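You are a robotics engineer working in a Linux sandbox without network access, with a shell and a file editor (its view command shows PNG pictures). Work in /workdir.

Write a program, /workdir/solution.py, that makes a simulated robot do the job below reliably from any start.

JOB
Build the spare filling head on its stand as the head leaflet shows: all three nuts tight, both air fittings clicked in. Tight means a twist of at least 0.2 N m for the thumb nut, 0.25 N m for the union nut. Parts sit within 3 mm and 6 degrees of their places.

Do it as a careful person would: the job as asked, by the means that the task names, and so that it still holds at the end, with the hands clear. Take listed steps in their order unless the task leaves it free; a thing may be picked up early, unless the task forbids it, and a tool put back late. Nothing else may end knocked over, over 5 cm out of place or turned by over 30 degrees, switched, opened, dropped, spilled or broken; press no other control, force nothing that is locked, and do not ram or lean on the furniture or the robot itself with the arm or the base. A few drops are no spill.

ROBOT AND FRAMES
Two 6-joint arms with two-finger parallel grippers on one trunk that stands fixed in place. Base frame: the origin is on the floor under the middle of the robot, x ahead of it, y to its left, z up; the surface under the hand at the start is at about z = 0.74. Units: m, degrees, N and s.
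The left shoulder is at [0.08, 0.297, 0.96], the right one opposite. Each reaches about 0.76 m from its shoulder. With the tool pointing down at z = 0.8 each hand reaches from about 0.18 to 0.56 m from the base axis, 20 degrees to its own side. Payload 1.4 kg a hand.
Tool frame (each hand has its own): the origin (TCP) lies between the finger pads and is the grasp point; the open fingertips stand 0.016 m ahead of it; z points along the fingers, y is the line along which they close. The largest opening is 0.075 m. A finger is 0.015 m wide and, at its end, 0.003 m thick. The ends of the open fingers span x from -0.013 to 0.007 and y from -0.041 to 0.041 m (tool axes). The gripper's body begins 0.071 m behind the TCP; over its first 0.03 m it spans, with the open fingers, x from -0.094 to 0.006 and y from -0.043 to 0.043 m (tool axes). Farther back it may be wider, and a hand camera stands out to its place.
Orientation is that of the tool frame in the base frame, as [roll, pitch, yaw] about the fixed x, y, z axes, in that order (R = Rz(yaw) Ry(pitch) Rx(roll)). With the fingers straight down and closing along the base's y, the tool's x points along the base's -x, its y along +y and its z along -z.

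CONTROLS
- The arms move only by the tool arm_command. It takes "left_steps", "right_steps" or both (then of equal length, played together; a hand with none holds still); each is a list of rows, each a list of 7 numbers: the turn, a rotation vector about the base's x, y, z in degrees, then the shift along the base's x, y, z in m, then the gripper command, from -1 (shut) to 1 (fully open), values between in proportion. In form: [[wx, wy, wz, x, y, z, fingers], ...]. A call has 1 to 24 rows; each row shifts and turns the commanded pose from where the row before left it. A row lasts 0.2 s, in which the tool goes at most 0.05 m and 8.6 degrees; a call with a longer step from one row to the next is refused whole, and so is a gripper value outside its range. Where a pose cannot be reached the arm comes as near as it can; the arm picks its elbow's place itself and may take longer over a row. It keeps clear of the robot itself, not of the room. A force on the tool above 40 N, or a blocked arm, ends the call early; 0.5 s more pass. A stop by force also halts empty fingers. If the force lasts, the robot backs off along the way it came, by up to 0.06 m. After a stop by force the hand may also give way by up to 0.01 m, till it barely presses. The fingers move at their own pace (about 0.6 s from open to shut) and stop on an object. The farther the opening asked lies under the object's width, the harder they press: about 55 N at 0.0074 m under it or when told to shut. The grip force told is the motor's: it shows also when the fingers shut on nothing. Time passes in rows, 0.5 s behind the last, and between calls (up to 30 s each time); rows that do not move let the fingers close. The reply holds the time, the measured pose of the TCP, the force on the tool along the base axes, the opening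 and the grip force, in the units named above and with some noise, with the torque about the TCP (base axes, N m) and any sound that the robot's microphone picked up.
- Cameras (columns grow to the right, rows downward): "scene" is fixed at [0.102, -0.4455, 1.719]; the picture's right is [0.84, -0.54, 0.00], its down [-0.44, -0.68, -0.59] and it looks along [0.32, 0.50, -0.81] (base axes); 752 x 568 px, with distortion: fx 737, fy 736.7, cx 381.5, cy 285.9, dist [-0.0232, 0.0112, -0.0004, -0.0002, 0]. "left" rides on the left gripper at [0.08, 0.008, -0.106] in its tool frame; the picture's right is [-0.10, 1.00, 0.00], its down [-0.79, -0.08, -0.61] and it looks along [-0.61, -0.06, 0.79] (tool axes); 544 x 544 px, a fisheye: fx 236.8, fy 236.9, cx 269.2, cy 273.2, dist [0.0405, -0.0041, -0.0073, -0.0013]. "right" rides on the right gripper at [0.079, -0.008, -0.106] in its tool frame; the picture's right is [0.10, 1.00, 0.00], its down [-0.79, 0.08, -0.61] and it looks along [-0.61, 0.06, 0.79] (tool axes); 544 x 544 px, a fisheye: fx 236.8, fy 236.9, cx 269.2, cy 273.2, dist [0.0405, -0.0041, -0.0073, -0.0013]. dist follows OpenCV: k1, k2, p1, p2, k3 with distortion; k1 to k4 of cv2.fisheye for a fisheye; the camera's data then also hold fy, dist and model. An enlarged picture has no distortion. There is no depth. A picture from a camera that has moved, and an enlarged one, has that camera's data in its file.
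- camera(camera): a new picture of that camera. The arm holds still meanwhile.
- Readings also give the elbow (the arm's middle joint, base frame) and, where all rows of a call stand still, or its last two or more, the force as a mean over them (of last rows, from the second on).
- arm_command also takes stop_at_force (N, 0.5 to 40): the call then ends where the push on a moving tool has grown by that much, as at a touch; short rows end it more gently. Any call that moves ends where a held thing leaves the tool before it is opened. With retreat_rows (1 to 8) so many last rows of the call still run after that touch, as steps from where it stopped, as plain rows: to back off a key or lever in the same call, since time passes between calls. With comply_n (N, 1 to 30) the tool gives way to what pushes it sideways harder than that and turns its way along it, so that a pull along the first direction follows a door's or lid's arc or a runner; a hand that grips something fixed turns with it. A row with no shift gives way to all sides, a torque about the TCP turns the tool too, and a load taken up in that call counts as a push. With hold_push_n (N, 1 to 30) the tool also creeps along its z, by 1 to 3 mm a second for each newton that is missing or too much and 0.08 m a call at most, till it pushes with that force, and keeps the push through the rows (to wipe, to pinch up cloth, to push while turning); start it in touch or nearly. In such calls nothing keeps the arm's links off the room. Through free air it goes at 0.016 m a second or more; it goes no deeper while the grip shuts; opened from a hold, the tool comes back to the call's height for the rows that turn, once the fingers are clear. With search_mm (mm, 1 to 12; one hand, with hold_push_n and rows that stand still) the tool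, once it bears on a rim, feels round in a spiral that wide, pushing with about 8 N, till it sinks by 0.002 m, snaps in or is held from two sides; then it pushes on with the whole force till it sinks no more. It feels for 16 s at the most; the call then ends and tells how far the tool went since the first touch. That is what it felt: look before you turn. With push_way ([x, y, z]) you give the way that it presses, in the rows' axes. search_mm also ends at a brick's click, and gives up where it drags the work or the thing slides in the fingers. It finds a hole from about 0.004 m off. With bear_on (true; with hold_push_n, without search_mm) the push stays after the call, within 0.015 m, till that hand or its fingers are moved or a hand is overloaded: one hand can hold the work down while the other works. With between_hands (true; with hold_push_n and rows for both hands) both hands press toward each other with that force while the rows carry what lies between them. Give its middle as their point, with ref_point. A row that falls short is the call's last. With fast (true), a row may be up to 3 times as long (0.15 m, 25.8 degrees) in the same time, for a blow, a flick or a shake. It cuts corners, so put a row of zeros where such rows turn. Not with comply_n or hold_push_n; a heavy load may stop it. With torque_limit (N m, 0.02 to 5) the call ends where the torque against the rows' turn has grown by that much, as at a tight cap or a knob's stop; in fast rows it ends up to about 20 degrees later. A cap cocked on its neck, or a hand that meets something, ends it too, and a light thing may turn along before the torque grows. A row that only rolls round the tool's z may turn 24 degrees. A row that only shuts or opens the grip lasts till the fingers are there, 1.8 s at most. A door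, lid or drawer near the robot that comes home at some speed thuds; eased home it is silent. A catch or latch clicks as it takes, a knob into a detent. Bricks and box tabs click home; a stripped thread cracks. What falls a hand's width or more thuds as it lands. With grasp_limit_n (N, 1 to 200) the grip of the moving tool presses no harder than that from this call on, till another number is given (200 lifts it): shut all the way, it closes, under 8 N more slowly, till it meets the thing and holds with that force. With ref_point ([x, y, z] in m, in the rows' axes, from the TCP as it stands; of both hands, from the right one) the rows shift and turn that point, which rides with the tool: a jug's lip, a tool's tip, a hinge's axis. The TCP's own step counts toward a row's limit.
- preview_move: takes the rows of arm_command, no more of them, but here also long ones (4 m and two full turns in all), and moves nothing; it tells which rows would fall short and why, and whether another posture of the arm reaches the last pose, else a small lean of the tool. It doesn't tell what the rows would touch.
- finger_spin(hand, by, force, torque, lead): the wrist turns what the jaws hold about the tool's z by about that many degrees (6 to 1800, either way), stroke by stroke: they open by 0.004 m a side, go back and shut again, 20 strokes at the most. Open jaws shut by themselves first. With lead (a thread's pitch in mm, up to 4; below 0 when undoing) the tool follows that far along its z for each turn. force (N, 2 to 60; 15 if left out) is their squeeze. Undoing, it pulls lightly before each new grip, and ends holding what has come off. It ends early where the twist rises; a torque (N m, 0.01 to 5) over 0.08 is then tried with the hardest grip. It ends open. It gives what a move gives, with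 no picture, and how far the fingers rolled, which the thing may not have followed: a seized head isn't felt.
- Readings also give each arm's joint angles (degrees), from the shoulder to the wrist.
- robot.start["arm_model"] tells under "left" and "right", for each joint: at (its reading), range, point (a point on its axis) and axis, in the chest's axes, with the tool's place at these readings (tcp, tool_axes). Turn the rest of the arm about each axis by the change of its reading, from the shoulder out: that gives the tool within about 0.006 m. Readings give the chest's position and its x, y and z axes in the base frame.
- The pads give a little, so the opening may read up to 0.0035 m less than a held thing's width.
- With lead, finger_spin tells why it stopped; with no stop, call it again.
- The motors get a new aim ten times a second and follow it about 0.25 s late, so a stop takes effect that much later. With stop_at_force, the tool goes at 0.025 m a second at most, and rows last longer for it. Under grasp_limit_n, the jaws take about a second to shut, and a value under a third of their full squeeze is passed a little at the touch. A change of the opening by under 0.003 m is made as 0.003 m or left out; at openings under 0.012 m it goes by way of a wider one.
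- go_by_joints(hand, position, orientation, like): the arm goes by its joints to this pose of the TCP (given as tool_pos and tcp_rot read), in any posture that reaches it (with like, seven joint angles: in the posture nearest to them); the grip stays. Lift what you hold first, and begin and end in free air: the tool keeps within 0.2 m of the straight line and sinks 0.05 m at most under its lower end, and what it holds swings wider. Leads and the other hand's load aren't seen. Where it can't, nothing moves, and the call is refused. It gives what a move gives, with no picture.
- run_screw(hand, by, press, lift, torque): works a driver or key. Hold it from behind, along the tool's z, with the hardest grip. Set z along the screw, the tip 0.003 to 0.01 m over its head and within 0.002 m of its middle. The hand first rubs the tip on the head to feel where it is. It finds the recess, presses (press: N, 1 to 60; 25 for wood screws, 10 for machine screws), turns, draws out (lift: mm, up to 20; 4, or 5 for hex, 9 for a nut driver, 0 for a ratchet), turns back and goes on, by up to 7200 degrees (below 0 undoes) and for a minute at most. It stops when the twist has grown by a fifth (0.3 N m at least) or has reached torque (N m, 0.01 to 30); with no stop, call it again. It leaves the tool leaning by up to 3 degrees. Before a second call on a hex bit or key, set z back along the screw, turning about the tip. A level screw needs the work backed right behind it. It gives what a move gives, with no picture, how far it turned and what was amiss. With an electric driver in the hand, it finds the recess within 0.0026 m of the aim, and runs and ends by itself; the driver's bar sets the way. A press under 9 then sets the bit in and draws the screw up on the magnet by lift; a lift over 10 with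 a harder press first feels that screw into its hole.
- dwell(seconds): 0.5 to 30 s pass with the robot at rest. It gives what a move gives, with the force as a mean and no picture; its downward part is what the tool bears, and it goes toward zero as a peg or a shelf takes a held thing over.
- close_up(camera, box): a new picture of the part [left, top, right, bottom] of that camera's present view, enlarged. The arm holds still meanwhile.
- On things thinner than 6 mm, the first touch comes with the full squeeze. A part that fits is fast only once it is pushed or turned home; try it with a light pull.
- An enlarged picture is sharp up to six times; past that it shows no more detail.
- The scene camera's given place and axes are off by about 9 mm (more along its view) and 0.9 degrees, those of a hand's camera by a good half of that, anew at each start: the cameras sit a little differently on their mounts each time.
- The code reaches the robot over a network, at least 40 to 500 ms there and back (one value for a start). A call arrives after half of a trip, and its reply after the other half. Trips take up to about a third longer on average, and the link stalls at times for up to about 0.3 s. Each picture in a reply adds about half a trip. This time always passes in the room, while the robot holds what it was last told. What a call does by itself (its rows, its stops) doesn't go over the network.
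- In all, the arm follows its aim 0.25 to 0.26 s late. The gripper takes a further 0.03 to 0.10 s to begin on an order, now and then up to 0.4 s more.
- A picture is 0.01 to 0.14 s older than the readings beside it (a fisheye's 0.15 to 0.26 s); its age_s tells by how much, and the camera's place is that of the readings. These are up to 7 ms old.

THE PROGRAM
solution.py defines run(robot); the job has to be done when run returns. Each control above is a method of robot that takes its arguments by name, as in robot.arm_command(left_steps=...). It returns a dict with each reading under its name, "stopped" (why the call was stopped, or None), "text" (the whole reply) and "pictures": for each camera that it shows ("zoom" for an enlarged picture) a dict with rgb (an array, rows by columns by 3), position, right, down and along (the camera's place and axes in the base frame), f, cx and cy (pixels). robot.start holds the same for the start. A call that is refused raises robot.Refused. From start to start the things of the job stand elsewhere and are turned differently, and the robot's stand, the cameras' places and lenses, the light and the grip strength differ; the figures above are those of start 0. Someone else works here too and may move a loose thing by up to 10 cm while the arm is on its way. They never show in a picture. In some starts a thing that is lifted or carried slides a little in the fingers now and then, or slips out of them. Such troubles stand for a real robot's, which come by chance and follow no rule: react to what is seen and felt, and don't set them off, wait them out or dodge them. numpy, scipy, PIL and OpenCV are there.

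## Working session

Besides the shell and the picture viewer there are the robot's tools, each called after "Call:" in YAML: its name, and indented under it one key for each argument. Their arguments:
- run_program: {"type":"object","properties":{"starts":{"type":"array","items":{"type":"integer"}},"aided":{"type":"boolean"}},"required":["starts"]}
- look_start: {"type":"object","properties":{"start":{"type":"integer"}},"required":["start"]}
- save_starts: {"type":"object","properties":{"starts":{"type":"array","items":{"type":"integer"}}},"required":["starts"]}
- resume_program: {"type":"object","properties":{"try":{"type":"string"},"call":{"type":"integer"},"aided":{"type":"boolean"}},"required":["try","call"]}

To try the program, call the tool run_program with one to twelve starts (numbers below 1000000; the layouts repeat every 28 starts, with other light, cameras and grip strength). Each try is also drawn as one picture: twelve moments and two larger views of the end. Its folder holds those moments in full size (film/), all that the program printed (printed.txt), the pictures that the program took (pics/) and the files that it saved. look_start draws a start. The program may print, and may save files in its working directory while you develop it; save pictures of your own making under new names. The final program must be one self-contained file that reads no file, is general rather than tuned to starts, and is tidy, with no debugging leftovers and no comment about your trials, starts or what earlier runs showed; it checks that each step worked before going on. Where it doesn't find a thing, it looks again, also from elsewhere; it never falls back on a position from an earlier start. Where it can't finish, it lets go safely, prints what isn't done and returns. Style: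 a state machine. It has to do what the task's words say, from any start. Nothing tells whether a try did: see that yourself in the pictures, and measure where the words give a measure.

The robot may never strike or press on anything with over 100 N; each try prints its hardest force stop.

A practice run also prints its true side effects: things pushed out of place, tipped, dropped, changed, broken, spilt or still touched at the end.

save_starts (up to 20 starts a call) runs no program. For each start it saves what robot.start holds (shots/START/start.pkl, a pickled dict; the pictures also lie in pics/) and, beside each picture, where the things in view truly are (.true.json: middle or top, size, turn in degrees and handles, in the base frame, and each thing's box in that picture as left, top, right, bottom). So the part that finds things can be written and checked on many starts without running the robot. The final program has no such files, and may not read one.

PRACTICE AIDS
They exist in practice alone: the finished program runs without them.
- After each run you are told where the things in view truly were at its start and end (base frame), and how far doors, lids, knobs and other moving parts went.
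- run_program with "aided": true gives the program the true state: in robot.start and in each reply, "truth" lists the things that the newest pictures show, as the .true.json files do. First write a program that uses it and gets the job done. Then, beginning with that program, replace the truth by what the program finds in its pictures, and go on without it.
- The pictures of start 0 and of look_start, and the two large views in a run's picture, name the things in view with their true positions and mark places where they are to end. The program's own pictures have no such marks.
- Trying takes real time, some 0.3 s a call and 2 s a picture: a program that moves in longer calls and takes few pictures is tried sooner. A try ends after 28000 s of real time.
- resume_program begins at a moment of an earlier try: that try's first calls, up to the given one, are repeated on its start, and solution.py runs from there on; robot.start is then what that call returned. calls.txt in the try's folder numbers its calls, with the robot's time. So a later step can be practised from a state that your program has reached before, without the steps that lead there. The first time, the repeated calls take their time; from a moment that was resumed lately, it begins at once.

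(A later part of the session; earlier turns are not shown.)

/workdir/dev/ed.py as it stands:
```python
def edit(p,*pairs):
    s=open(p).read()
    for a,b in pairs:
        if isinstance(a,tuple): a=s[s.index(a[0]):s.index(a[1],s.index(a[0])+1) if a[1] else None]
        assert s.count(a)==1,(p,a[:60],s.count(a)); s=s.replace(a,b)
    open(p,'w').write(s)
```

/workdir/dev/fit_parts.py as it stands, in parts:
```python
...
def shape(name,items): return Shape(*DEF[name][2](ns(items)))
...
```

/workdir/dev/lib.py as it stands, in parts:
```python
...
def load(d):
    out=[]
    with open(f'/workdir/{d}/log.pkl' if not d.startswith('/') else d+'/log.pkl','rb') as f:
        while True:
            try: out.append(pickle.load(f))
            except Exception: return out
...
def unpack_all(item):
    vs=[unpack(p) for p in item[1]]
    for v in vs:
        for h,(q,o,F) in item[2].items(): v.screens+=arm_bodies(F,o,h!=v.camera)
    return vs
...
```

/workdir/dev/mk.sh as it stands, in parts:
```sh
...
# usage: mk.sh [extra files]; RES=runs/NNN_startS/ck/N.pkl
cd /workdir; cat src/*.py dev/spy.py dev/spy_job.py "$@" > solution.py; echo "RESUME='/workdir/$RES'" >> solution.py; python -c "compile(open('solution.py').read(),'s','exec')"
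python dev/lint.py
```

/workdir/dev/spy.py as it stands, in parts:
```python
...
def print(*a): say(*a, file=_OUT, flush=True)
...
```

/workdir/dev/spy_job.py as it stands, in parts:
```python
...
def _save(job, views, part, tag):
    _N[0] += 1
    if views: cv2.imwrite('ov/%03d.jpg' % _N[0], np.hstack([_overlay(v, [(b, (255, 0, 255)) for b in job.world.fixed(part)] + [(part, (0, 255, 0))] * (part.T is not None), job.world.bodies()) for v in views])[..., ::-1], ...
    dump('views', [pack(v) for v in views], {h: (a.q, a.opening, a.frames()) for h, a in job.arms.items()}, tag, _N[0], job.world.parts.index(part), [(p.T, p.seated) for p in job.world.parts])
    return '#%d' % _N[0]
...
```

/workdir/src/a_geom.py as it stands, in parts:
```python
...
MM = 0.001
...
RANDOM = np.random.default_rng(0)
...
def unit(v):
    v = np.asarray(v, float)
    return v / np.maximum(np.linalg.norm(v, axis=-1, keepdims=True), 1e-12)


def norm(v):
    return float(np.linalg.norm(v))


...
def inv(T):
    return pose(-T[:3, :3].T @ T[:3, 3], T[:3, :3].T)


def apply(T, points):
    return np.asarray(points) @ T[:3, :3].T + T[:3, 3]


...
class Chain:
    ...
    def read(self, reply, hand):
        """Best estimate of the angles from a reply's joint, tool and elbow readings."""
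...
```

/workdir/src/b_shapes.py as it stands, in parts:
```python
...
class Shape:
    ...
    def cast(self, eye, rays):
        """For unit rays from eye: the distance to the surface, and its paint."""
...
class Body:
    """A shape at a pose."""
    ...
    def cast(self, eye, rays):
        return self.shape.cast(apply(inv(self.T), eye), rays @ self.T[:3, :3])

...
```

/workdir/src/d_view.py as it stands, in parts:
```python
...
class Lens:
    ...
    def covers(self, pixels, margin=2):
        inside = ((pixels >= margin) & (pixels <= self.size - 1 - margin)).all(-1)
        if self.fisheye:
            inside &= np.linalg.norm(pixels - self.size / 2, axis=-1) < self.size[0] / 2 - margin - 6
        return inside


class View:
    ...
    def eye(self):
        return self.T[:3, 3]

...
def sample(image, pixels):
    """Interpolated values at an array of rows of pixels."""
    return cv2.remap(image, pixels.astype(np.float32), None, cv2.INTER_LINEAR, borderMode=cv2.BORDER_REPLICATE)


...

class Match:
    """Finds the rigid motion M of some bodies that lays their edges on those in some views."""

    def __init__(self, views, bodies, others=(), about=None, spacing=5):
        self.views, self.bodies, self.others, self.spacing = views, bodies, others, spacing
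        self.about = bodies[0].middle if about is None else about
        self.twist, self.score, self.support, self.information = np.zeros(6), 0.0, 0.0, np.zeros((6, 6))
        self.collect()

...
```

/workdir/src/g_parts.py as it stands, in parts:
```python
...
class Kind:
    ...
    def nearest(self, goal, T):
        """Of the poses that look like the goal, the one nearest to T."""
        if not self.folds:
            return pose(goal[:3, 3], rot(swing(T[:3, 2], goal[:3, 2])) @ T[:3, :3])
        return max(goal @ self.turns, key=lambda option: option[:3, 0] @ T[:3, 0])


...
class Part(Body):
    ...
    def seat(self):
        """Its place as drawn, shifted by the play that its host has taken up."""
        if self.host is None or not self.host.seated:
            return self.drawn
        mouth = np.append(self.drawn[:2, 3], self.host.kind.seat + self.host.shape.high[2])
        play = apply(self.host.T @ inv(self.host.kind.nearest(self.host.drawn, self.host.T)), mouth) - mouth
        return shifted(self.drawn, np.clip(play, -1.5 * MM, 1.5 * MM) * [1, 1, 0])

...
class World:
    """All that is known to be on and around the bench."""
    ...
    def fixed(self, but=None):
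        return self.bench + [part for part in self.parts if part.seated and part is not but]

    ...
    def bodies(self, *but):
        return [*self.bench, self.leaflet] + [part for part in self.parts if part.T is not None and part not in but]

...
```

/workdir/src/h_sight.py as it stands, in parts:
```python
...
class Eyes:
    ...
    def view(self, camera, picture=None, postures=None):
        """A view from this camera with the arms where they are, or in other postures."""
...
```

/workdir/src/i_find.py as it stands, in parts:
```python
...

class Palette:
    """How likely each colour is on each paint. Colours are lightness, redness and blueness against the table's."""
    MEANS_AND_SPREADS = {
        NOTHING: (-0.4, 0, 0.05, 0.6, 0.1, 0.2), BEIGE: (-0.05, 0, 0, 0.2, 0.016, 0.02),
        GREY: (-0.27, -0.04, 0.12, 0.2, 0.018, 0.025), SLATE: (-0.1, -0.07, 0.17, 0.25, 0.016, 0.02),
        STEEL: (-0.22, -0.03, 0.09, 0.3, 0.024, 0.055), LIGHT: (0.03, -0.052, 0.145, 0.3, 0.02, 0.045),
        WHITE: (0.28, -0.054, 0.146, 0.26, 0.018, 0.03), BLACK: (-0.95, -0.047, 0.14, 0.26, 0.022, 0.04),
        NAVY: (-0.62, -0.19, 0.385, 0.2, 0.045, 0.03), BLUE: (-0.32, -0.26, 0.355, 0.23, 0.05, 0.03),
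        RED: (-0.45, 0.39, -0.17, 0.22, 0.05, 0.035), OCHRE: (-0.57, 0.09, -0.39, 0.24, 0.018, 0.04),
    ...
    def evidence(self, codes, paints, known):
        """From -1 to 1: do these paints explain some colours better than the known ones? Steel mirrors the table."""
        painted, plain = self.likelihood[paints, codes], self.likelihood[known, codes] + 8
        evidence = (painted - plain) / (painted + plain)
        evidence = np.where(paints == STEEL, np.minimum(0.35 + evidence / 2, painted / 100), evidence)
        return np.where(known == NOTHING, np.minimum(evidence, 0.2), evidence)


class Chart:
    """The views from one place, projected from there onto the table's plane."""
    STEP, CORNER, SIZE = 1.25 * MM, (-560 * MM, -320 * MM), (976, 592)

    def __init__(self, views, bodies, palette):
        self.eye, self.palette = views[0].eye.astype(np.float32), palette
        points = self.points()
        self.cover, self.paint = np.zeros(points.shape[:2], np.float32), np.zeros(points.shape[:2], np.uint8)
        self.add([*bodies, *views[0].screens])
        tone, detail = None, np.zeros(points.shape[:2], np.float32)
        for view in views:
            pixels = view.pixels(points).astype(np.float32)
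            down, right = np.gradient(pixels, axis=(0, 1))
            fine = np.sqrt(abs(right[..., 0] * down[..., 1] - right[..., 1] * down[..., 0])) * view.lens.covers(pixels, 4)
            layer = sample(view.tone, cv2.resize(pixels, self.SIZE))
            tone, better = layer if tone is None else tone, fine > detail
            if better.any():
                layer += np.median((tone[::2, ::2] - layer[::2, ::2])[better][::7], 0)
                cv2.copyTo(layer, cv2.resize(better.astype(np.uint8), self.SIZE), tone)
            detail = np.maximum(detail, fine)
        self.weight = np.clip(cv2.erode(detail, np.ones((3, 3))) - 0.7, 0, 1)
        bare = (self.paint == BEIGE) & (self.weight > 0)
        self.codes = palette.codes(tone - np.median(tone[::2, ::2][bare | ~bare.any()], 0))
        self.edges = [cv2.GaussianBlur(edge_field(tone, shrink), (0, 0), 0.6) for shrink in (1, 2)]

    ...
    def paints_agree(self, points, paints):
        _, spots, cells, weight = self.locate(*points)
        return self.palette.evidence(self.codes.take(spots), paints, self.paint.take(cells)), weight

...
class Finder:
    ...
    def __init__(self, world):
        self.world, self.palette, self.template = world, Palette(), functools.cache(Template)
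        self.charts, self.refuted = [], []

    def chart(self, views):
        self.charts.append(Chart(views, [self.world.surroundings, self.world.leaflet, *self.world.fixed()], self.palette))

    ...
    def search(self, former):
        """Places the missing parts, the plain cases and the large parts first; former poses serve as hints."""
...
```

Call:
run_program:
  starts: [3,5,6,11,16,18]
  aided: true

```text
start 3: the program ran to its end; ended at 781 s after 515 calls; force stops 0; side effects: head blue fitting on the floor; picture: runs/023_start3/film.png
truly, at the start (base frame, m): drip dish middle [0.406, -0.171, 0.749], turned 102.0 degrees; buffer middle [0.382, 0.273, 0.746], turned 81.0 degrees; buffer middle [0.351, -0.083, 0.746], turned 70.0 degrees; carrier plate middle [0.247, 0.159, 0.748], turned -89.0 degrees; valve body middle [0.541, -0.265, 0.779], turned 11.0 degrees; nozzle liner middle [0.645, 0.401, 0.791], turned -176.0 degrees; valve stem middle [0.567, 0.078, 0.789], turned -77.0 degrees; valve spring middle [0.385, 0.0, 0.753], turned -174.0 degrees; valve gasket middle [0.305, -0.17, 0.75], turned -90.0 degrees; air cylinder middle [0.543, -0.085, 0.764], turned 99.0 degrees; cap gripper middle [0.528, 0.287, 0.78], turned 114.0 degrees; photo eye middle [0.326, 0.266, 0.763], turned -176.0 degrees; thumb nut middle [0.546, 0.168, 0.75], turned -167.0 degrees; thumb nut middle [0.41, -0.282, 0.75], turned -107.0 degrees; union nut middle [0.451, -0.063, 0.757], turned -82.0 degrees; blue air fitting middle [0.369, 0.076, 0.748], turned -21.0 degrees
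truly, at the end (base frame, m): drip dish middle [0.406, -0.171, 0.749], turned 102.0 degrees; buffer middle [0.465, 0.005, 0.824], turned 68.0 degrees; buffer middle [0.465, 0.235, 0.824], turned 88.0 degrees; carrier plate middle [0.465, 0.12, 0.838], turned -90.0 degrees; valve body middle [0.541, -0.265, 0.779], turned 11.0 degrees; nozzle liner middle [0.645, 0.401, 0.791], turned -176.0 degrees; valve stem middle [0.567, 0.078, 0.789], turned -77.0 degrees; valve spring middle [0.342, -0.078, 0.753], turned -177.0 degrees; valve gasket middle [0.305, -0.17, 0.75], turned -90.0 degrees; air cylinder middle [0.543, -0.085, 0.764], turned 99.0 degrees; cap gripper middle [0.353, 0.087, 0.757], turned -153.0 degrees; photo eye middle [0.326, 0.266, 0.763], turned -176.0 degrees; thumb nut middle [0.546, 0.168, 0.75], turned -167.0 degrees; thumb nut middle [0.41, -0.282, 0.75], turned -107.0 degrees; union nut middle [0.411, -0.087, 0.757], turned -82.0 degrees; black air fitting middle [0.374, 0.046, 0.762], turned 23.0 degrees
done 16 troubles 13 cpu 115

start 5: the program ran to its end; ended at 648 s after 525 calls; force stops 0; side effects: none; picture: runs/023_start5/film.png
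truly, at the start (base frame, m): drip dish middle [0.755, -0.233, 0.749], turned -78.0 degrees; buffer middle [0.398, 0.483, 0.746], turned 99.0 degrees; buffer middle [0.44, -0.147, 0.746], turned -40.0 degrees; carrier plate middle [0.297, 0.119, 0.748], turned 88.0 degrees; valve body middle [0.518, -0.063, 0.779], turned 124.0 degrees; nozzle liner middle [0.717, 0.499, 0.791], turned -65.0 degrees; valve stem middle [0.363, 0.295, 0.789], turned -54.0 degrees; valve spring middle [0.447, -0.228, 0.753], turned 75.0 degrees; valve gasket middle [0.355, -0.17, 0.75], turned -90.0 degrees; air cylinder middle [0.369, -0.267, 0.764], turned -114.0 degrees; cap gripper middle [0.43, 0.17, 0.78], turned -6.0 degrees; photo eye middle [0.541, 0.485, 0.763], turned -175.0 degrees; thumb nut middle [0.442, 0.094, 0.75], turned -120.0 degrees; thumb nut middle [0.534, -0.295, 0.75], turned -35.0 degrees; union nut middle [0.395, 0.004, 0.757], turned -58.0 degrees; blue air fitting middle [0.62, 0.443, 0.748], turned 125.0 degrees
truly, at the end (base frame, m): drip dish middle [0.755, -0.233, 0.749], turned -78.0 degrees; buffer middle [0.515, 0.235, 0.824], turned 2.0 degrees; carrier plate middle [0.515, 0.119, 0.838], turned -90.0 degrees; valve body middle [0.518, -0.063, 0.779], turned 124.0 degrees; nozzle liner middle [0.717, 0.499, 0.791], turned -65.0 degrees; valve stem middle [0.363, 0.295, 0.789], turned -54.0 degrees; valve spring middle [0.447, -0.228, 0.753], turned 75.0 degrees; valve gasket middle [0.355, -0.17, 0.75], turned -90.0 degrees; air cylinder middle [0.369, -0.267, 0.764], turned -114.0 degrees; cap gripper middle [0.515, 0.155, 0.822], turned 91.0 degrees; photo eye middle [0.541, 0.485, 0.763], turned -175.0 degrees; thumb nut middle [0.442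, 0.094, 0.75], turned -120.0 degrees; thumb nut middle [0.534, -0.295, 0.75], turned -35.0 degrees; union nut middle [0.395, 0.004, 0.757], turned -58.0 degrees; blue air fitting middle [0.62, 0.443, 0.748], turned 125.0 degrees; black air fitting middle [0.471, 0.297, 0.747], turned 91.0 degrees
done 16 troubles 5 cpu 130

start 6: the program ran to its end; ended at 697 s after 583 calls; force stops 0; side effects: none; picture: runs/023_start6/film.png
truly, at the start (base frame, m): drip dish middle [0.586, -0.404, 0.749], turned 4.0 degrees; buffer middle [0.45, -0.267, 0.746], turned -121.0 degrees; buffer middle [0.604, 0.027, 0.746], turned 175.0 degrees; carrier plate middle [0.312, -0.039, 0.748], turned -85.0 degrees; valve body middle [0.689, -0.333, 0.779], turned -9.0 degrees; nozzle liner middle [0.314, 0.333, 0.791], turned -127.0 degrees; valve stem middle [0.559, 0.334, 0.789], turned 94.0 degrees; valve spring middle [0.465, -0.482, 0.753], turned 23.0 degrees; valve gasket middle [0.355, -0.32, 0.75], turned -90.0 degrees; air cylinder middle [0.419, -0.197, 0.764], turned 124.0 degrees; cap gripper middle [0.288, 0.171, 0.78], turned -172.0 degrees; photo eye middle [0.573, -0.033, 0.763], turned -35.0 degrees; thumb nut middle [0.345, -0.239, 0.75], turned 0.0 degrees; thumb nut middle [0.417, -0.106, 0.75], turned 40.0 degrees; union nut middle [0.583, -0.268, 0.757], turned -178.0 degrees; blue air fitting middle [0.405, 0.014, 0.748], turned 176.0 degrees
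truly, at the end (base frame, m): drip dish middle [0.586, -0.404, 0.749], turned 4.0 degrees; buffer middle [0.515, -0.145, 0.824], turned -108.0 degrees; carrier plate middle [0.515, -0.03, 0.838], turned -90.0 degrees; valve body middle [0.689, -0.333, 0.779], turned -9.0 degrees; nozzle liner middle [0.314, 0.333, 0.791], turned -127.0 degrees; valve stem middle [0.559, 0.334, 0.789], turned 94.0 degrees; valve spring middle [0.465, -0.482, 0.753], turned 23.0 degrees; valve gasket middle [0.355, -0.32, 0.75], turned -90.0 degrees; air cylinder middle [0.419, -0.197, 0.764], turned 124.0 degrees; cap gripper middle [0.515, 0.006, 0.822], turned 89.0 degrees; photo eye middle [0.39, 0.092, 0.763], turned -22.0 degrees; thumb nut middle [0.345, -0.239, 0.75], turned 0.0 degrees; thumb nut middle [0.417, -0.106, 0.75], turned 40.0 degrees; union nut middle [0.583, -0.268, 0.757], turned -178.0 degrees; blue air fitting middle [0.405, 0.014, 0.748], turned 176.0 degrees; black air fitting middle [0.361, 0.147, 0.747], turned 154.0 degrees
done 16 troubles 5 cpu 136

start 11: the program ran to its end; ended at 857 s after 609 calls; force stops 0; side effects: none; picture: runs/023_start11/film.png
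truly, at the start (base frame, m): drip dish middle [0.645, -0.246, 0.749], turned 165.0 degrees; buffer middle [0.312, 0.401, 0.746], turned -99.0 degrees; buffer middle [0.407, 0.085, 0.746], turned 167.0 degrees; carrier plate middle [0.326, 0.165, 0.748], turned -85.0 degrees; valve body middle [0.406, -0.279, 0.779], turned -50.0 degrees; nozzle liner middle [0.606, 0.116, 0.76], turned 65.0 degrees; valve stem middle [0.332, 0.335, 0.789], turned 102.0 degrees; valve spring middle [0.463, 0.005, 0.753], turned 161.0 degrees; valve gasket middle [0.355, -0.12, 0.75], turned -90.0 degrees; air cylinder middle [0.593, -0.156, 0.764], turned -132.0 degrees; cap gripper middle [0.415, 0.266, 0.78], turned 165.0 degrees; photo eye middle [0.338, 0.538, 0.763], turned 115.0 degrees; thumb nut middle [0.371, -0.002, 0.75], turned 94.0 degrees; thumb nut middle [0.32, -0.216, 0.75], turned -98.0 degrees; union nut middle [0.499, -0.106, 0.757], turned -121.0 degrees; blue air fitting middle [0.506, 0.233, 0.756], turned -110.0 degrees
truly, at the end (base frame, m): drip dish middle [0.645, -0.246, 0.749], turned 165.0 degrees; carrier plate middle [0.516, 0.17, 0.838], turned -90.0 degrees; valve body middle [0.406, -0.279, 0.779], turned -50.0 degrees; nozzle liner middle [0.315, -0.044, 0.76], turned 29.0 degrees; valve stem middle [0.332, 0.335, 0.789], turned 102.0 degrees; valve spring middle [0.463, 0.005, 0.753], turned 161.0 degrees; valve gasket middle [0.355, -0.12, 0.75], turned -90.0 degrees; air cylinder middle [0.593, -0.156, 0.764], turned -132.0 degrees; cap gripper middle [0.516, 0.207, 0.822], turned 90.0 degrees; photo eye middle [0.338, 0.538, 0.763], turned 115.0 degrees; thumb nut middle [0.371, -0.002, 0.75], turned 94.0 degrees; thumb nut middle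 [0.32, -0.216, 0.75], turned -98.0 degrees; union nut middle [0.499, -0.106, 0.757], turned -121.0 degrees; blue air fitting middle [0.421, -0.189, 0.756], turned 90.0 degrees; black air fitting middle [0.476, 0.348, 0.747], turned 175.0 degrees; tap plunger middle [0.375, -0.415, 0.758], turned -90.0 degrees
done 16 troubles 5 cpu 152

start 16: the program ran to its end; ended at 842 s after 604 calls; force stops 0; side effects: head gripper on the floor; head black fitting on the floor; picture: runs/023_start16/film.png
truly, at the start (base frame, m): drip dish middle [0.455, -0.296, 0.749], turned 169.0 degrees; buffer middle [0.654, 0.01, 0.746], turned 104.0 degrees; buffer middle [0.363, 0.207, 0.746], turned 176.0 degrees; carrier plate middle [0.373, -0.032, 0.748], turned 87.0 degrees; valve body middle [0.622, -0.105, 0.779], turned -97.0 degrees; nozzle liner middle [0.556, 0.063, 0.799], turned 178.0 degrees; valve stem middle [0.432, 0.146, 0.789], turned 123.0 degrees; valve spring middle [0.444, -0.158, 0.753], turned -141.0 degrees; valve gasket middle [0.401, -0.216, 0.75], turned -90.0 degrees; air cylinder middle [0.556, -0.266, 0.764], turned -54.0 degrees; cap gripper middle [0.354, 0.366, 0.78], turned -40.0 degrees; photo eye middle [0.341, 0.274, 0.748], turned 94.0 degrees; thumb nut middle [0.509, 0.224, 0.75], turned -43.0 degrees; thumb nut middle [0.485, -0.215, 0.75], turned -153.0 degrees; union nut middle [0.519, -0.109, 0.757], turned 28.0 degrees; blue air fitting middle [0.47, 0.034, 0.748], turned -131.0 degrees
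truly, at the end (base frame, m): drip dish middle [0.455, -0.296, 0.749], turned 169.0 degrees; carrier plate middle [0.564, 0.07, 0.838], turned -90.0 degrees; valve body middle [0.622, -0.105, 0.779], turned -97.0 degrees; nozzle liner middle [0.363, 0.16, 0.791], turned 176.0 degrees; valve stem middle [0.432, 0.146, 0.789], turned 123.0 degrees; valve spring middle [0.444, -0.158, 0.753], turned -141.0 degrees; valve gasket middle [0.401, -0.216, 0.75], turned -90.0 degrees; air cylinder middle [0.556, -0.266, 0.764], turned -54.0 degrees; photo eye middle [0.341, 0.274, 0.748], turned 94.0 degrees; thumb nut middle [0.509, 0.224, 0.75], turned -43.0 degrees; thumb nut middle [0.485, -0.215, 0.75], turned -153.0 degrees; union nut middle [0.52, -0.109, 0.757], turned 28.0 degrees; blue air fitting middle [0.47, 0.034, 0.748], turned -131.0 degrees; tap plunger middle [0.425, -0.515, 0.758], turned -90.0 degrees; tap body middle [0.425, -0.587, 0.774], turned 0.0 degrees; tap plunger middle [0.495, -0.515, 0.758], turned -90.0 degrees
done 16 troubles 13 cpu 146

start 18: the program ran to its end; ended at 491 s after 348 calls; force stops 0; side effects: none; picture: runs/023_start18/film.png
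truly, at the start (base frame, m): drip dish middle [0.328, -0.311, 0.749], turned -129.0 degrees; buffer middle [0.391, 0.006, 0.746], turned 14.0 degrees; buffer middle [0.355, 0.46, 0.746], turned 46.0 degrees; carrier plate middle [0.316, 0.089, 0.748], turned 93.0 degrees; valve body middle [0.486, -0.153, 0.779], turned -101.0 degrees; nozzle liner middle [0.56, 0.097, 0.775], turned 93.0 degrees; valve stem middle [0.614, 0.394, 0.789], turned 149.0 degrees; valve spring middle [0.467, -0.33, 0.753], turned 15.0 degrees; valve gasket middle [0.305, -0.22, 0.75], turned -90.0 degrees; air cylinder middle [0.519, -0.25, 0.764], turned 65.0 degrees; cap gripper middle [0.392, 0.167, 0.78], turned 101.0 degrees; photo eye middle [0.434, 0.233, 0.763], turned -160.0 degrees; thumb nut middle [0.261, 0.399, 0.75], turned 180.0 degrees; thumb nut middle [0.526, -0.048, 0.75], turned -15.0 degrees; union nut middle [0.357, -0.13, 0.757], turned -161.0 degrees; blue air fitting middle [0.387, 0.067, 0.748], turned -13.0 degrees
truly, at the end (base frame, m): drip dish middle [0.328, -0.311, 0.749], turned -129.0 degrees; buffer middle [0.453, 0.247, 0.751], turned -106.0 degrees; buffer middle [0.465, 0.184, 0.824], turned 8.0 degrees; carrier plate middle [0.316, 0.089, 0.748], turned 93.0 degrees; valve body middle [0.486, -0.153, 0.779], turned -101.0 degrees; nozzle liner middle [0.56, 0.097, 0.775], turned 93.0 degrees; valve stem middle [0.614, 0.394, 0.789], turned 149.0 degrees; valve spring middle [0.467, -0.33, 0.753], turned 15.0 degrees; valve gasket middle [0.305, -0.22, 0.75], turned -90.0 degrees; air cylinder middle [0.519, -0.25, 0.764], turned 65.0 degrees; cap gripper middle [0.392, 0.167, 0.78], turned 101.0 degrees; photo eye middle [0.434, 0.233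, 0.763], turned -159.0 degrees; thumb nut middle [0.261, 0.399, 0.75], turned 180.0 degrees; thumb nut middle [0.526, -0.048, 0.75], turned -15.0 degrees; union nut middle [0.357, -0.13, 0.757], turned -161.0 degrees; blue air fitting middle [0.387, 0.067, 0.748], turned -13.0 degrees
done 16 troubles 5 cpu 123
```

```bash
cd /workdir; for s in 3 5 6 11 16 18; do echo "== $s $(stat -c '%y' runs/023_start$s/start.pkl | cut -c12-19) $(stat -c '%y' runs/023_start$s/dev.txt | cut -c12-19)"; awk '/^[A-Z_]+ call /{c=$3} /^REACH call/{printf "[%s %s %s %s %s %s] ", $3,$8,$9,$10,$11,$12} /^[A-Z_]+:|!!|Trace|Error/{print "\n   " c, substr($0,1,150)}' runs/023_start$s/dev.txt | grep -v '^$'; done
```

```text
== 3 20:35:43 20:50:39
[94 buffer left final cost 0.3] 
   94 REACH: the union nut has been moved
[153 buffer left final cost 0.4] [184 buffer left final cost 0.3] [222 black air fitting left stage] [239 carrier plate left final cost] [289 cap gripper left final cost] [339 black air fitting right final] 
   372    !! 373 {'heard': 'snap'}
   372    !! 381 {'stopped': 'stopped in row 19 (right hand): the arm was blocked; the commanded pose is now the measured one'}
   372 CLICK: the right arm stopped in row 19 (right hand): the arm was blocked; the commanded pose is now the measured one
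   386    !! 395 {'stopped': 'stopped in row 20 (right hand): the arm was blocked; the commanded pose is now the measured one'}
   386 CLICK: the right arm stopped in row 20 (right hand): the arm was blocked; the commanded pose is now the measured one
   396    !! 398 {'stopped': 'stopped in row 5 (right hand): the held thing left the tool; the commanded pose is now the measured one', 'heard': 'thud'}
   396    !! 399 {'heard': 'thud, thud'}
   396 CARRY: the right arm stopped in row 5 (right hand): the held thing left the tool; the commanded pose is now the measured one
   511 CHOOSE: the black air fitting is not to be found
== 5 20:35:43 20:47:55
[90 buffer left final cost 0.4] [162 buffer left final cost 0.4] [191 carrier plate left final cost] [242 cap gripper left final cost] 
   306 CHOOSE: no way to take the black air fitting
   360 CHOOSE: no way to take the black air fitting
   414 CHOOSE: no way to take the black air fitting
   467 CHOOSE: no way to take the black air fitting
   521 CHOOSE: no way to take the black air fitting
== 6 20:35:32 20:49:13
[93 buffer left final cost 0.5] [136 buffer right final cost 0.3] [167 photo eye right stage [-120.] [189 carrier plate right final cost] [236 cap gripper right final cost] 
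   358 CHOOSE: no way to take the black air fitting
   414 CHOOSE: no way to take the black air fitting
   469 CHOOSE: no way to take the black air fitting
   524 CHOOSE: no way to take the black air fitting
   579 CHOOSE: no way to take the black air fitting
== 11 20:35:31 20:50:56
[96 buffer left final cost 0.3] [144 buffer left final cost 0.6] [200 nozzle liner left stage [] [219 blue air fitting right stage] [240 carrier plate left final cost] [291 cap gripper left final cost] 
   377 CHOOSE: no way to take the black air fitting
   434 CHOOSE: no way to take the black air fitting
   491 CHOOSE: no way to take the black air fitting
   548 CHOOSE: no way to take the black air fitting
   605 CHOOSE: no way to take the black air fitting
== 16 20:35:31 20:52:06
[94 buffer left final cost 0.3] [152 buffer right final cost 1.1] 
   152 REACH: the nozzle liner has been moved
[212 buffer left final cost 1.8] [282 nozzle liner left stage [] [299 carrier plate right stage [] [320 carrier plate left final cost] [362 cap gripper left final cost] [411 black air fitting left final] 
   436    !! 437 {'heard': 'snap'}
   436    !! 445 {'stopped': 'stopped in row 14 (left hand): the arm was blocked; the commanded pose is now the measured one'}
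   436 CLICK: the left arm stopped in row 14 (left hand): the arm was blocked; the commanded pose is now the measured one
   468    !! 477 {'stopped': 'stopped in row 19 (left hand): the arm was blocked; the commanded pose is now the measured one'}
   468 CLICK: the left arm stopped in row 19 (left hand): the arm was blocked; the commanded pose is now the measured one
   482    !! 484 {'heard': 'thud, thud'}
   482    !! 485 {'heard': 'thud, thud, thud'}
[485 black air fitting left final] 
   485 REACH: the black air fitting has been moved
   600 CHOOSE: the black air fitting is not to be found
== 18 20:35:31 20:44:28
[96 buffer left final cost 0.3] 
   121 CHECK: the buffer is 34.1 mm and 7 degrees off
[124 buffer left final cost 0.0] 
   124 REACH: the buffer has been moved
[186 buffer left final cost 0.3] [226 buffer left final cost 0.3] 
   226 REACH: the buffer has been moved
   287 CHOOSE: no way to take the buffer
   344 CHOOSE: no way to take the buffer
```

```bash
cd /workdir; cat > dev/show.sh <<'E'
#!/bin/bash
# usage: show.sh RUN [from-call [to-call]]
awk -v a=${2:-0} -v b=${3:-999999} '/^[A-Z_]+ call /{c=$3} c>=a && c<=b' /workdir/runs/$1/dev.txt | grep -v "^found\|fingers \[0.0[0-9]\]\|${X:-settle}" | sed -e 's/  */ /g; s/\[ /[/g; s/ \]/]/g; s/; the commanded pose is now the measured one//; s/mm [0-9.]*°//g; s/ cpu [0-9]*//; s/ yaw [-0-9]*//; s/true-est/err/' | sed -E 's/([0-9]\.[0-9])[0-9]([] ])/\1\2/g; s#([lrs] 0\.[0-9]+)/[0-9]+#\1#g; s/(moved \[[^]]*\]) \[[^]]*\]/\1/' | cut -c1-${W:-200}
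E
dev/show.sh 023_start3 289 372; echo; dev/show.sh 023_start18 96 226 | grep -v " reg \| found"
```

```text
CHOOSE call 289 t 437.7
REACH call 289 t 437.7 cap gripper left final cost 0.2 tilt 20
 eye_on #21 True sup 0.49/385 [-1.4 0.9 -1.4] [0.1 -0.0 -0.5] err [1.4 -1. 1.4] tilt 0 foot 0
GRASP call 293 t 444.8
 eye_on #22 True sup 0.53/379 [0. -0.5 0.4] [-0. 0.3 0.1] err [1.4 -0.4 1.] tilt 0 foot 0
 fingers [0. 200.] 31.5 54.8
CARRY call 302 t 458.8
INSERT call 303 t 462.7
 measure #23 l 0.57 1.5|r 0.59 0.8|s 0.63 1.4 sup 0.50/1332 moved [-1.3 -1.4 -0.8] off [-5.8 -3.3 58.8] [-1.5 1.9 1.9] err [1. -0. 0.] tilt 2 foot 99
 measure #24 l 0.61 1.0|r 0.58 1.1|s 0.65 1.2 sup 0.43/1297 moved [0.6 0.1 1.1] off [0.9 1.3 63.7] [0.1 0.4 -0.0] err [1.2 0.5 0.1] tilt 1 foot 104
 press [1] [0.] F [-2.0, 2.5, -1.9] off [-1.1 -2.4 49.2] [-1.6 1.3 -0.0] err [0.6 1.1 0.6] tilt 2 foot 90
 measure #25 l 0.58 0.8|r 0.61 1.0|s 0.66 0.6 sup 0.51/1077 moved [0.0 0.1 0.] off [-0.1 1.2 39.8] [-0.2 -0.3 -0.0] err [0.8 0.4 -0.1] tilt 1 foot 80
 press [1] [0.] F [-1.7, 1.8, -1.5] off [-1.3 -0.9 29.3] [-1.3 0.1 0.0] err [1.7 0.8 0.5] tilt 2 foot 70
 press [2] [0.] F [-0.2, 1.3, 4.8] off [0.4 -0.5 -0.5] [0. 0.4 0.1] err [-0.3 1.2 1.3] tilt 0 foot 42
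RELEASE call 333 t 500.7
CHECK call 336 t 505.3
 checked #26 cap gripper sup 0.26/613 off [-0.5 0.7 0.6] [0.3 0.5 -0.0] err [0.6 0.2 0.2] tilt 0 foot 42
CHOOSE call 339 t 505.3
REACH call 339 t 505.3 black air fitting right final cost 3.3 tilt 70
 eye_on #27 True sup 0.51/280 [-4.3 1.1 -1.7] [-0.0 0.0 0.3] err [1.1 -1.1 1.8] tilt 91 foot -2
GRASP call 343 t 513.5
 eye_on #28 True sup 0.59/389 [-0.8 -0.9 0.2] [0.0 -0.0 -0.0] err [2. -0.2 1.5] tilt 91 foot -2
 fingers [0. 200.] 11.9 54.6
CARRY call 350 t 525.8
INSERT call 353 t 539.1
 measure #29 l 0.55 1.1|r 0.57 2.3 sup 0.57/261 moved [1.0 0.5 1.4] off [-0.1 -0.0 20.6] [0.3 1.4 -0.] err [0. -0.4 -0.3] tilt 0 foot 132
 measure #30 l 0.55 0.8|r 0.60 1.1 sup 0.57/255 moved [-0.3 -0.7 -0.2] off [-0.7 -0.1 14.1] [-0.3 0.6 -0.] err [-0.1 -0.6 -0.9] tilt 2 foot 126
 measure #31 l 0.58 0.6|r 0.61 0.7 sup 0.53/255 moved [-0.1 -0.0 -0.1] off [-0.8 0.2 14.6] [-0.1 0.4 0.] err [0. 0.1 -0.4] tilt 2 foot 126
 press [1] [0.] F [-1.9, -2.6, 3.2] off [-0.1 -0.7 6.4] [-0.6 -0.1 -0.] err [-0.6 0. 0.9] tilt 2 foot 120
 press [2] [0.] F [0.4, 0.1, 3.9] off [-0.7 -0.6 0.0] [0.4 0.1 0.] err [-0. 1.2 1.2] tilt 1 foot 114
CLICK call 372 t 564.0
 !! 373 {'heard': 'snap'}
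 press [12] [0.5] F [-2.4, -2.8, 14.8] off [0.5 -3.3 -6.8] [-0.2 -0.3 0.] err [-1.2 3.7 7.1] tilt 1 foot 113
 measure #32 l 0.59 0.9|r 0.62 1.5 sup 0.54/141 moved [0.4 0.1 0.6] off [-0.8 -0.3 0.7] [-0.0 -0.3 -0.] err [0.2 0.7 -0.5] tilt 1 foot 113
 press [20] [0.5] F [-2.9, -2.8, 21.9] off [4.2 -6.5 -17.7] [-1.5 -2.0 -0.] err [-4.4 6.5 18.] tilt 0 foot 113
 measure #33 l 0.58 1.7|r 0.63 1.3 sup 0.53/144 moved [0.8 0.2 0.2] off [-0.8 -0.1 0.7] [0.2 1.2 0.] err [-0.2 0.6 -0.4] tilt 0 foot 113
 !! 381 {'stopped': 'stopped in row 19 (right hand): the arm was blocked'}
CLICK: the right arm stopped in row 19 (right hand): the arm was blocked

CHOOSE call 96 t 120.9
REACH call 96 t 120.9 buffer left final cost 0.3 tilt 20
 eye_on #1 True sup 0.75/222 [2.9 -0.1 0.5] [0.6 -0.5 -0.0] err [-3. 0.1 -0.6] tilt 0 foot 0
GRASP call 100 t 154.8
 eye_on #2 True sup 0.71/223 [-0.0 -0.0 0.3] [0.1 -0.0 0.] err [-2.9 0.1 -0.9] tilt 0 foot 0
 fingers [0. 20.] 19.6 16.6
CARRY call 108 t 166.9
INSERT call 109 t 170.4
 measure #3 l 0.67 1.4|r 0.69 2.1 sup 0.45/174 moved [3.9 6.7 -5.2] off [1.6 4.4 36.0] [-4.6 0.0 -0.] err [-2.7 -7.9 7.] tilt 2 foot 121
 measure #4 l 0.63 1.6|r 0.67 1.2|s 0.67 0.6 sup 0.42/252 moved [0.0 0.5 0.3] off [0.4 1.7 41.4] [-1.3 -0.2 0.] err [-3.4 -8.9 5.6] tilt 3 foot 125
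 press [1] [0.] F [-2.5, 0.2, 0.9] off [-0.3 -1.5 29.0] [-3.0 0.3 -0.] err [-3.7 -7.7 6.9] tilt 1 foot 114
 press [2] [0.] F [0.3, 0.0, 1.0] off [-1.6 -10.7 -10.5] [-1.9 1. 0.] err [-5.5 -9.5 11.5] tilt 60 foot 69
RELEASE call 118 t 183.9
CHECK call 121 t 188.1
CHECK: the buffer is 34.1 mm and 7 degrees off
 checked #5 buffer sup 0.36/85 off [-4.3 1.7 33.7] [-2.6 6.3 -0.] err [-58.3 -14. -106.7] tilt 90 foot -3
CHOOSE call 124 t 188.1
REACH call 124 t 188.1 buffer left final cost 0.0 tilt 20
REACH: the buffer has been moved
RECOVER call 128 t 194.3
SURVEY call 130 t 203.4
CHOOSE call 186 t 256.2
REACH call 186 t 256.2 buffer left final cost 0.3 tilt 20
 eye_on #6 True sup 0.76/154 [-2.9 -0.8 -2.5] [0.3 0.8 -0.0] err [2.5 1.2 2.5] tilt 0 foot 0
GRASP call 190 t 274.8
 eye_on #7 True sup 0.76/154 [-2.9 -0.8 -2.5] [0.3 0.8 -0.0] err [2.5 1.2 2.5] tilt 0 foot 0
 fingers [0. 20.] 19.8 15.3
CARRY call 197 t 287.1
INSERT call 198 t 291.8
 measure #8 l 0.64 0.8|r 0.73 0.8 sup 0.58/201 moved [-1.7 -1.6 3.5] off [-3.2 -1.1 50.7] [-1.7 2.4 0.] err [1. -0. -0.7] tilt 1 foot 128
 measure #9 l 0.69 1.1|r 0.73 0.6 sup 0.54/204 moved [2.7 -1.7 -0.3] off [3.7 -0.5 40.0] [-1.0 -4.5 0.] err [-1.2 0.4 0.] tilt 3 foot 117
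 measure #10 l 0.65 0.8|r 0.72 0.6 sup 0.60/149 moved [-2.4 1.8 0.3] off [-2.0 3.3 41.5] [0.6 1.6 -0.] err [0.8 -0.3 -0.6] tilt 2 foot 118
 measure #11 l 0.66 0.7|r 0.71 0.4 sup 0.60/190 moved [0.0 0.0 0.1] off [0.2 1.2 41.4] [0.1 2.0 0.] err [0.6 -0.2 -0.4] tilt 1 foot 119
 press [1] [0.] F [-3.7, 2.9, 3.5] off [0.5 -0.6 33.9] [-0.7 2.4 -0.] err [-0.8 -0.5 0.1] tilt 1 foot 112
 press [3] [0.6] F [-0.4, -0.3, 2.3] off [-2.2 -0.4 24.8] [-1.6 2.3 -0.] err [2. -0.7 0.2] tilt 1 foot 103
 press [2] [0.] F [1.0, -0.9, 8.4] off [-0.6 0.3 -0.5] [-0.1 -0.3 0.] err [0.7 -0.4 0.6] tilt 2 foot 77
RELEASE call 220 t 321.7
CHECK call 223 t 325.9
 checked #12 buffer sup 0.66/257 off [0.6 0.4 -0.0] [-0.5 -0.2 0.] err [0.4 -0.5 0.1] tilt 0 foot 78
CHOOSE call 226 t 325.9
REACH call 226 t 325.9 buffer left final cost 0.3 tilt 20
REACH: the buffer has been moved
```

```bash
cd /workdir; cat > dev/ov.sh <<'E'
#!/bin/bash
# usage: ov.sh RUN n1 n2 ... -> dev/o.png
python - "$@" <<'P'
import sys,cv2,numpy as np
ims=[]
run=None
for a in sys.argv[1:]:
    if '_' in a: run=a
    else: ims.append(cv2.imread('/workdir/runs/%s/ov/%03d.jpg'%(run,int(a))))
rows=[[]]
for im in ims:
    if sum(i.shape[1] for i in rows[-1])+im.shape[1]>1340: rows.append([])
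    rows[-1].append(im)
rows=[np.hstack(r) for r in rows]; w=max(r.shape[1] for r in rows)
cv2.imwrite('/workdir/dev/o.png',np.vstack([np.pad(r,((0,0),(0,w-r.shape[1]),(0,0))) for r in rows]))
P
E
chmod +x dev/ov.sh; dev/ov.sh 023_start18 2 3 4 5; grep " found" runs/023_start18/dev.txt | grep -o "buffer [^|]*"
```

```text
buffer 97 [64, -74, 6] 
buffer 87 [-389, -110, 6] 
buffer 85 [-390, -110, 6] 
buffer 55 [-389, -110, 6] MISSING []
buffer 68 [-177, -12, 11][-0.31, -0.95, 0.0] MISSING []
buffer 68 [-177, -12, 11][-0.28, -0.96, 0.0] 
```

View /workdir/dev/o.png

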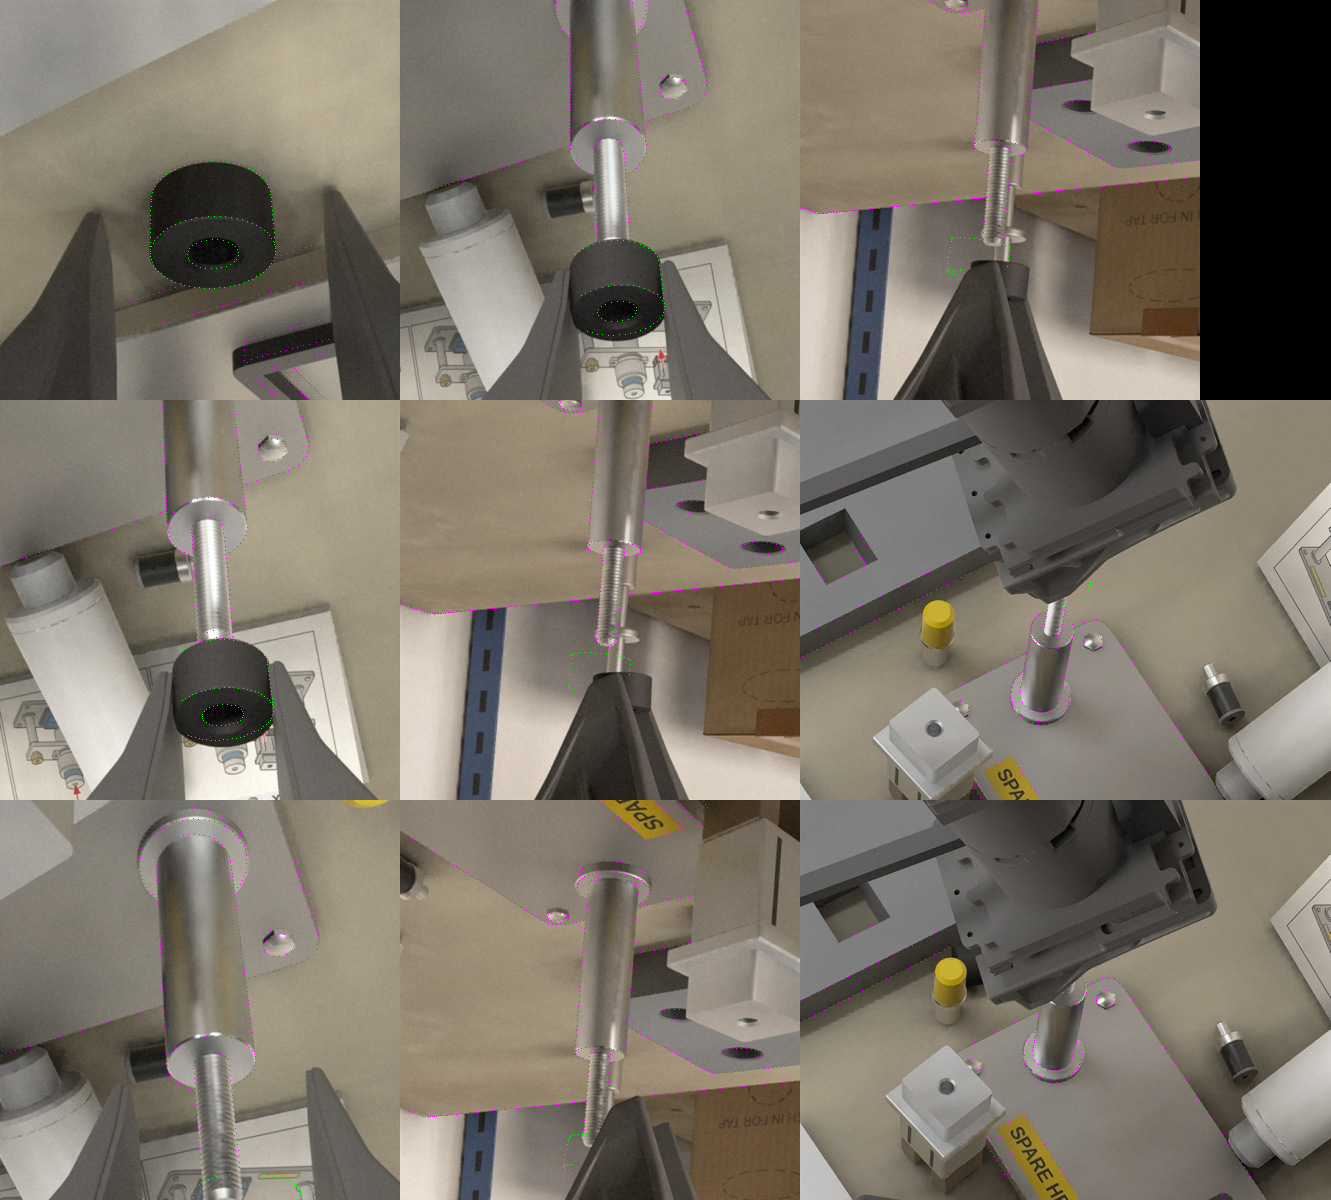

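```bash
cd /workdir; cat > dev/cases.py <<'E'
exec(open('/workdir/dev/lib.py').read())
import re
def cases(runs, tags=('measure','check')):
    for r in runs:
        errs={}
        for l in open(f'/workdir/runs/{r}/dev.txt'):
            m=re.search(r'#(\d+).*true-est \[([^\]]*)\] tilt (\d+)',l)
            if m: errs[int(m[1])]=(np.array(m[2].split(),float)*MM,int(m[3]))
        with open(f'/workdir/runs/{r}/log.pkl','rb') as f:
            while True:
                try: it=pickle.load(f)
                except Exception: break
                if it[0]=='views' and it[3] in tags and it[4] in errs and it[1]:
                    w=World()
                    for p,(T,s) in zip(w.parts,it[6]): p.T,p.seated=T,s
                    if len(it)>7: w.leaflet.T=it[7]
                    yield r,it[4],it[3],unpack_all(it),w,w.parts[it[5]],errs[it[4]]
E
python - <<'E'
exec(open('/workdir/dev/ed.py').read())
s=open('src/i_find.py').read()
a=s.index('class Palette:'); b=s.index('class Chart:')
pal=s[a:b]; open('src/i_find.py','w').write(s[:a]+s[b:])
pal=pal.rstrip('\n')+'''

    def judge(self, view, body, others):
        """A function that tells, from -1 to 1, how well the colours in a view bear out a pose of a body."""
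        others = [other for other in [*others, *view.screens] if other is not body]
        inside = RANDOM.uniform(body.shape.low, body.shape.high, (260, 3))
        pixels = RANDOM.uniform(0.1, 0.9, (300, 2)) * view.lens.size
        paints = cast(others, view.eye, view.rays(pixels))[1]
        expected = np.array([self.MEANS_AND_SPREADS[paint][:3] for paint in paints]) @ np.linalg.inv(self.OPPONENTS).T
        table = np.float32(np.median(sample(view.tone, pixels[None])[0] - expected, 0))

        def agreement(T):
            points = apply(T, inside)
            rays, pixels = unit(points - view.eye), view.pixels(points)
            (near, paints, _), (far, known, _) = cast([Body(body.shape, T)], view.eye, rays), cast(others, view.eye, rays)
            seen = (near < far) & view.lens.covers(pixels)
            codes = self.codes(sample(view.tone, pixels[None]) - table)[0]
            return self.evidence(codes, paints, known)[seen].sum() / (seen.sum() + 10)

        return agreement


PALETTE = Palette()


'''
edit('src/d_view.py',('class Match:',pal+'class Match:'))
edit('src/i_find.py',
("def __init__(self, views, bodies, palette):\n        self.eye, self.palette = views[0].eye.astype(np.float32), palette","def __init__(self, views, bodies):\n        self.eye = views[0].eye.astype(np.float32)"),
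("self.codes = palette.codes","self.codes = PALETTE.codes"),("return self.palette.evidence","return PALETTE.evidence"),
("self.world, self.palette, self.template = world, Palette(), functools.cache(Template)","self.world, self.template = world, functools.cache(Template)"),
("*self.world.fixed()], self.palette))","*self.world.fixed()]))"))
edit('dev/spy_job.py',("[(p.T, p.seated) for p in job.world.parts])","[(p.T, p.seated) for p in job.world.parts], job.world.leaflet.T)"))
E
cat > dev/t.py <<'E'
exec(open('/workdir/dev/cases.py').read())
from collections import defaultdict
R=defaultdict(list)
runs=['021_start0','022_start0']+['023_start%d'%s for s in (3,5,6,11,16,18)]
t0=time.time(); n=0
for r,k,tag,views,w,p,(e,tilt) in cases(runs):
    js=[PALETTE.judge(v,p,w.bodies()) for v in views]; n+=1
    ok=norm(e)<3*MM
    R[p.kind.name,'ok' if ok else 'bad',p.T[2,3]-p.seat[2,3]<3*MM].append(np.mean([j(p.T) for j in js]))
    if ok and p.T[2,3]-p.seat[2,3]>min(25*MM,p.shape.high[2]): R[p.kind.name,'empty',True].append(np.mean([j(p.kind.nearest(p.seat,p.T)) for j in js]))
for k,v in sorted(R.items()): print(k,len(v),np.percentile(v,[0,10,50,90,100]))
print((time.time()-t0)/n)
E
python dev/t.py
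```

```text
('air cylinder', 'empty', True) 1 [-0.2 -0.2 -0.2 -0.2 -0.2]
('air cylinder', 'ok', np.False_) 5 [0.15 0.17 0.25 0.28 0.29]
('air cylinder', 'ok', np.True_) 1 [0.31 0.31 0.31 0.31 0.31]
('black air fitting', 'ok', np.False_) 14 [0.1  0.14 0.2  0.26 0.28]
('black air fitting', 'ok', np.True_) 8 [0.17 0.18 0.21 0.29 0.31]
('buffer', 'bad', np.False_) 4 [-0.22 -0.12  0.25  0.46  0.49]
('buffer', 'empty', True) 53 [-0.89 -0.86 -0.76 -0.62 -0.59]
('buffer', 'ok', np.False_) 53 [0.34 0.42 0.61 0.74 0.79]
('buffer', 'ok', np.True_) 13 [0.5  0.74 0.84 0.87 0.89]
('cap gripper', 'empty', True) 34 [-0.52 -0.45 -0.32  0.01  0.08]
('cap gripper', 'ok', np.False_) 34 [0.08 0.14 0.22 0.29 0.33]
('cap gripper', 'ok', np.True_) 5 [0.19 0.24 0.34 0.35 0.35]
('carrier plate', 'empty', True) 19 [-0.34 -0.26 -0.1   0.03  0.08]
('carrier plate', 'ok', np.False_) 19 [0.3  0.35 0.43 0.5  0.55]
('carrier plate', 'ok', np.True_) 6 [0.36 0.38 0.44 0.49 0.49]
('drip dish', 'bad', np.False_) 1 [0.87 0.87 0.87 0.87 0.87]
('drip dish', 'ok', np.False_) 2 [0.9  0.9  0.91 0.91 0.91]
('drip dish', 'ok', np.True_) 1 [0.91 0.91 0.91 0.91 0.91]
('nozzle liner', 'empty', True) 2 [-0.13 -0.1   0.02  0.14  0.17]
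('nozzle liner', 'ok', np.False_) 2 [0.17 0.2  0.29 0.37 0.4 ]
('nozzle liner', 'ok', np.True_) 1 [0.45 0.45 0.45 0.45 0.45]
('thumb nut', 'empty', True) 4 [-0.93 -0.91 -0.87 -0.74 -0.68]
('thumb nut', 'ok', np.False_) 8 [0.33 0.38 0.59 0.71 0.73]
('thumb nut', 'ok', np.True_) 10 [0.58 0.63 0.78 0.82 0.82]
('union nut', 'empty', True) 7 [0.07 0.08 0.11 0.15 0.16]
('union nut', 'ok', np.False_) 8 [0.31 0.34 0.36 0.39 0.43]
('union nut', 'ok', np.True_) 1 [0.38 0.38 0.38 0.38 0.38]
('valve body', 'empty', True) 2 [0.08 0.09 0.1  0.1  0.11]
('valve body', 'ok', np.False_) 6 [0.29 0.29 0.3  0.37 0.39]
('valve body', 'ok', np.True_) 1 [0.36 0.36 0.36 0.36 0.36]
('valve gasket', 'bad', np.False_) 3 [-0.82 -0.82 -0.8  -0.77 -0.77]
('valve gasket', 'empty', True) 2 [-0.77 -0.75 -0.66 -0.58 -0.56]
('valve gasket', 'ok', np.False_) 2 [0.5 0.5 0.5 0.5 0.5]
('valve gasket', 'ok', np.True_) 1 [0.61 0.61 0.61 0.61 0.61]
('valve spring', 'bad', np.False_) 2 [0.23 0.23 0.24 0.24 0.25]
('valve spring', 'bad', np.True_) 1 [0.06 0.06 0.06 0.06 0.06]
('valve spring', 'empty', True) 1 [0.22 0.22 0.22 0.22 0.22]
('valve spring', 'ok', np.False_) 1 [0.28 0.28 0.28 0.28 0.28]
('valve stem', 'empty', True) 3 [0.21 0.23 0.31 0.33 0.34]
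('valve stem', 'ok', np.False_) 3 [0.27 0.29 0.35 0.36 0.37]
('valve stem', 'ok', np.True_) 1 [0.34 0.34 0.34 0.34 0.34]
0.06161749747491652
```

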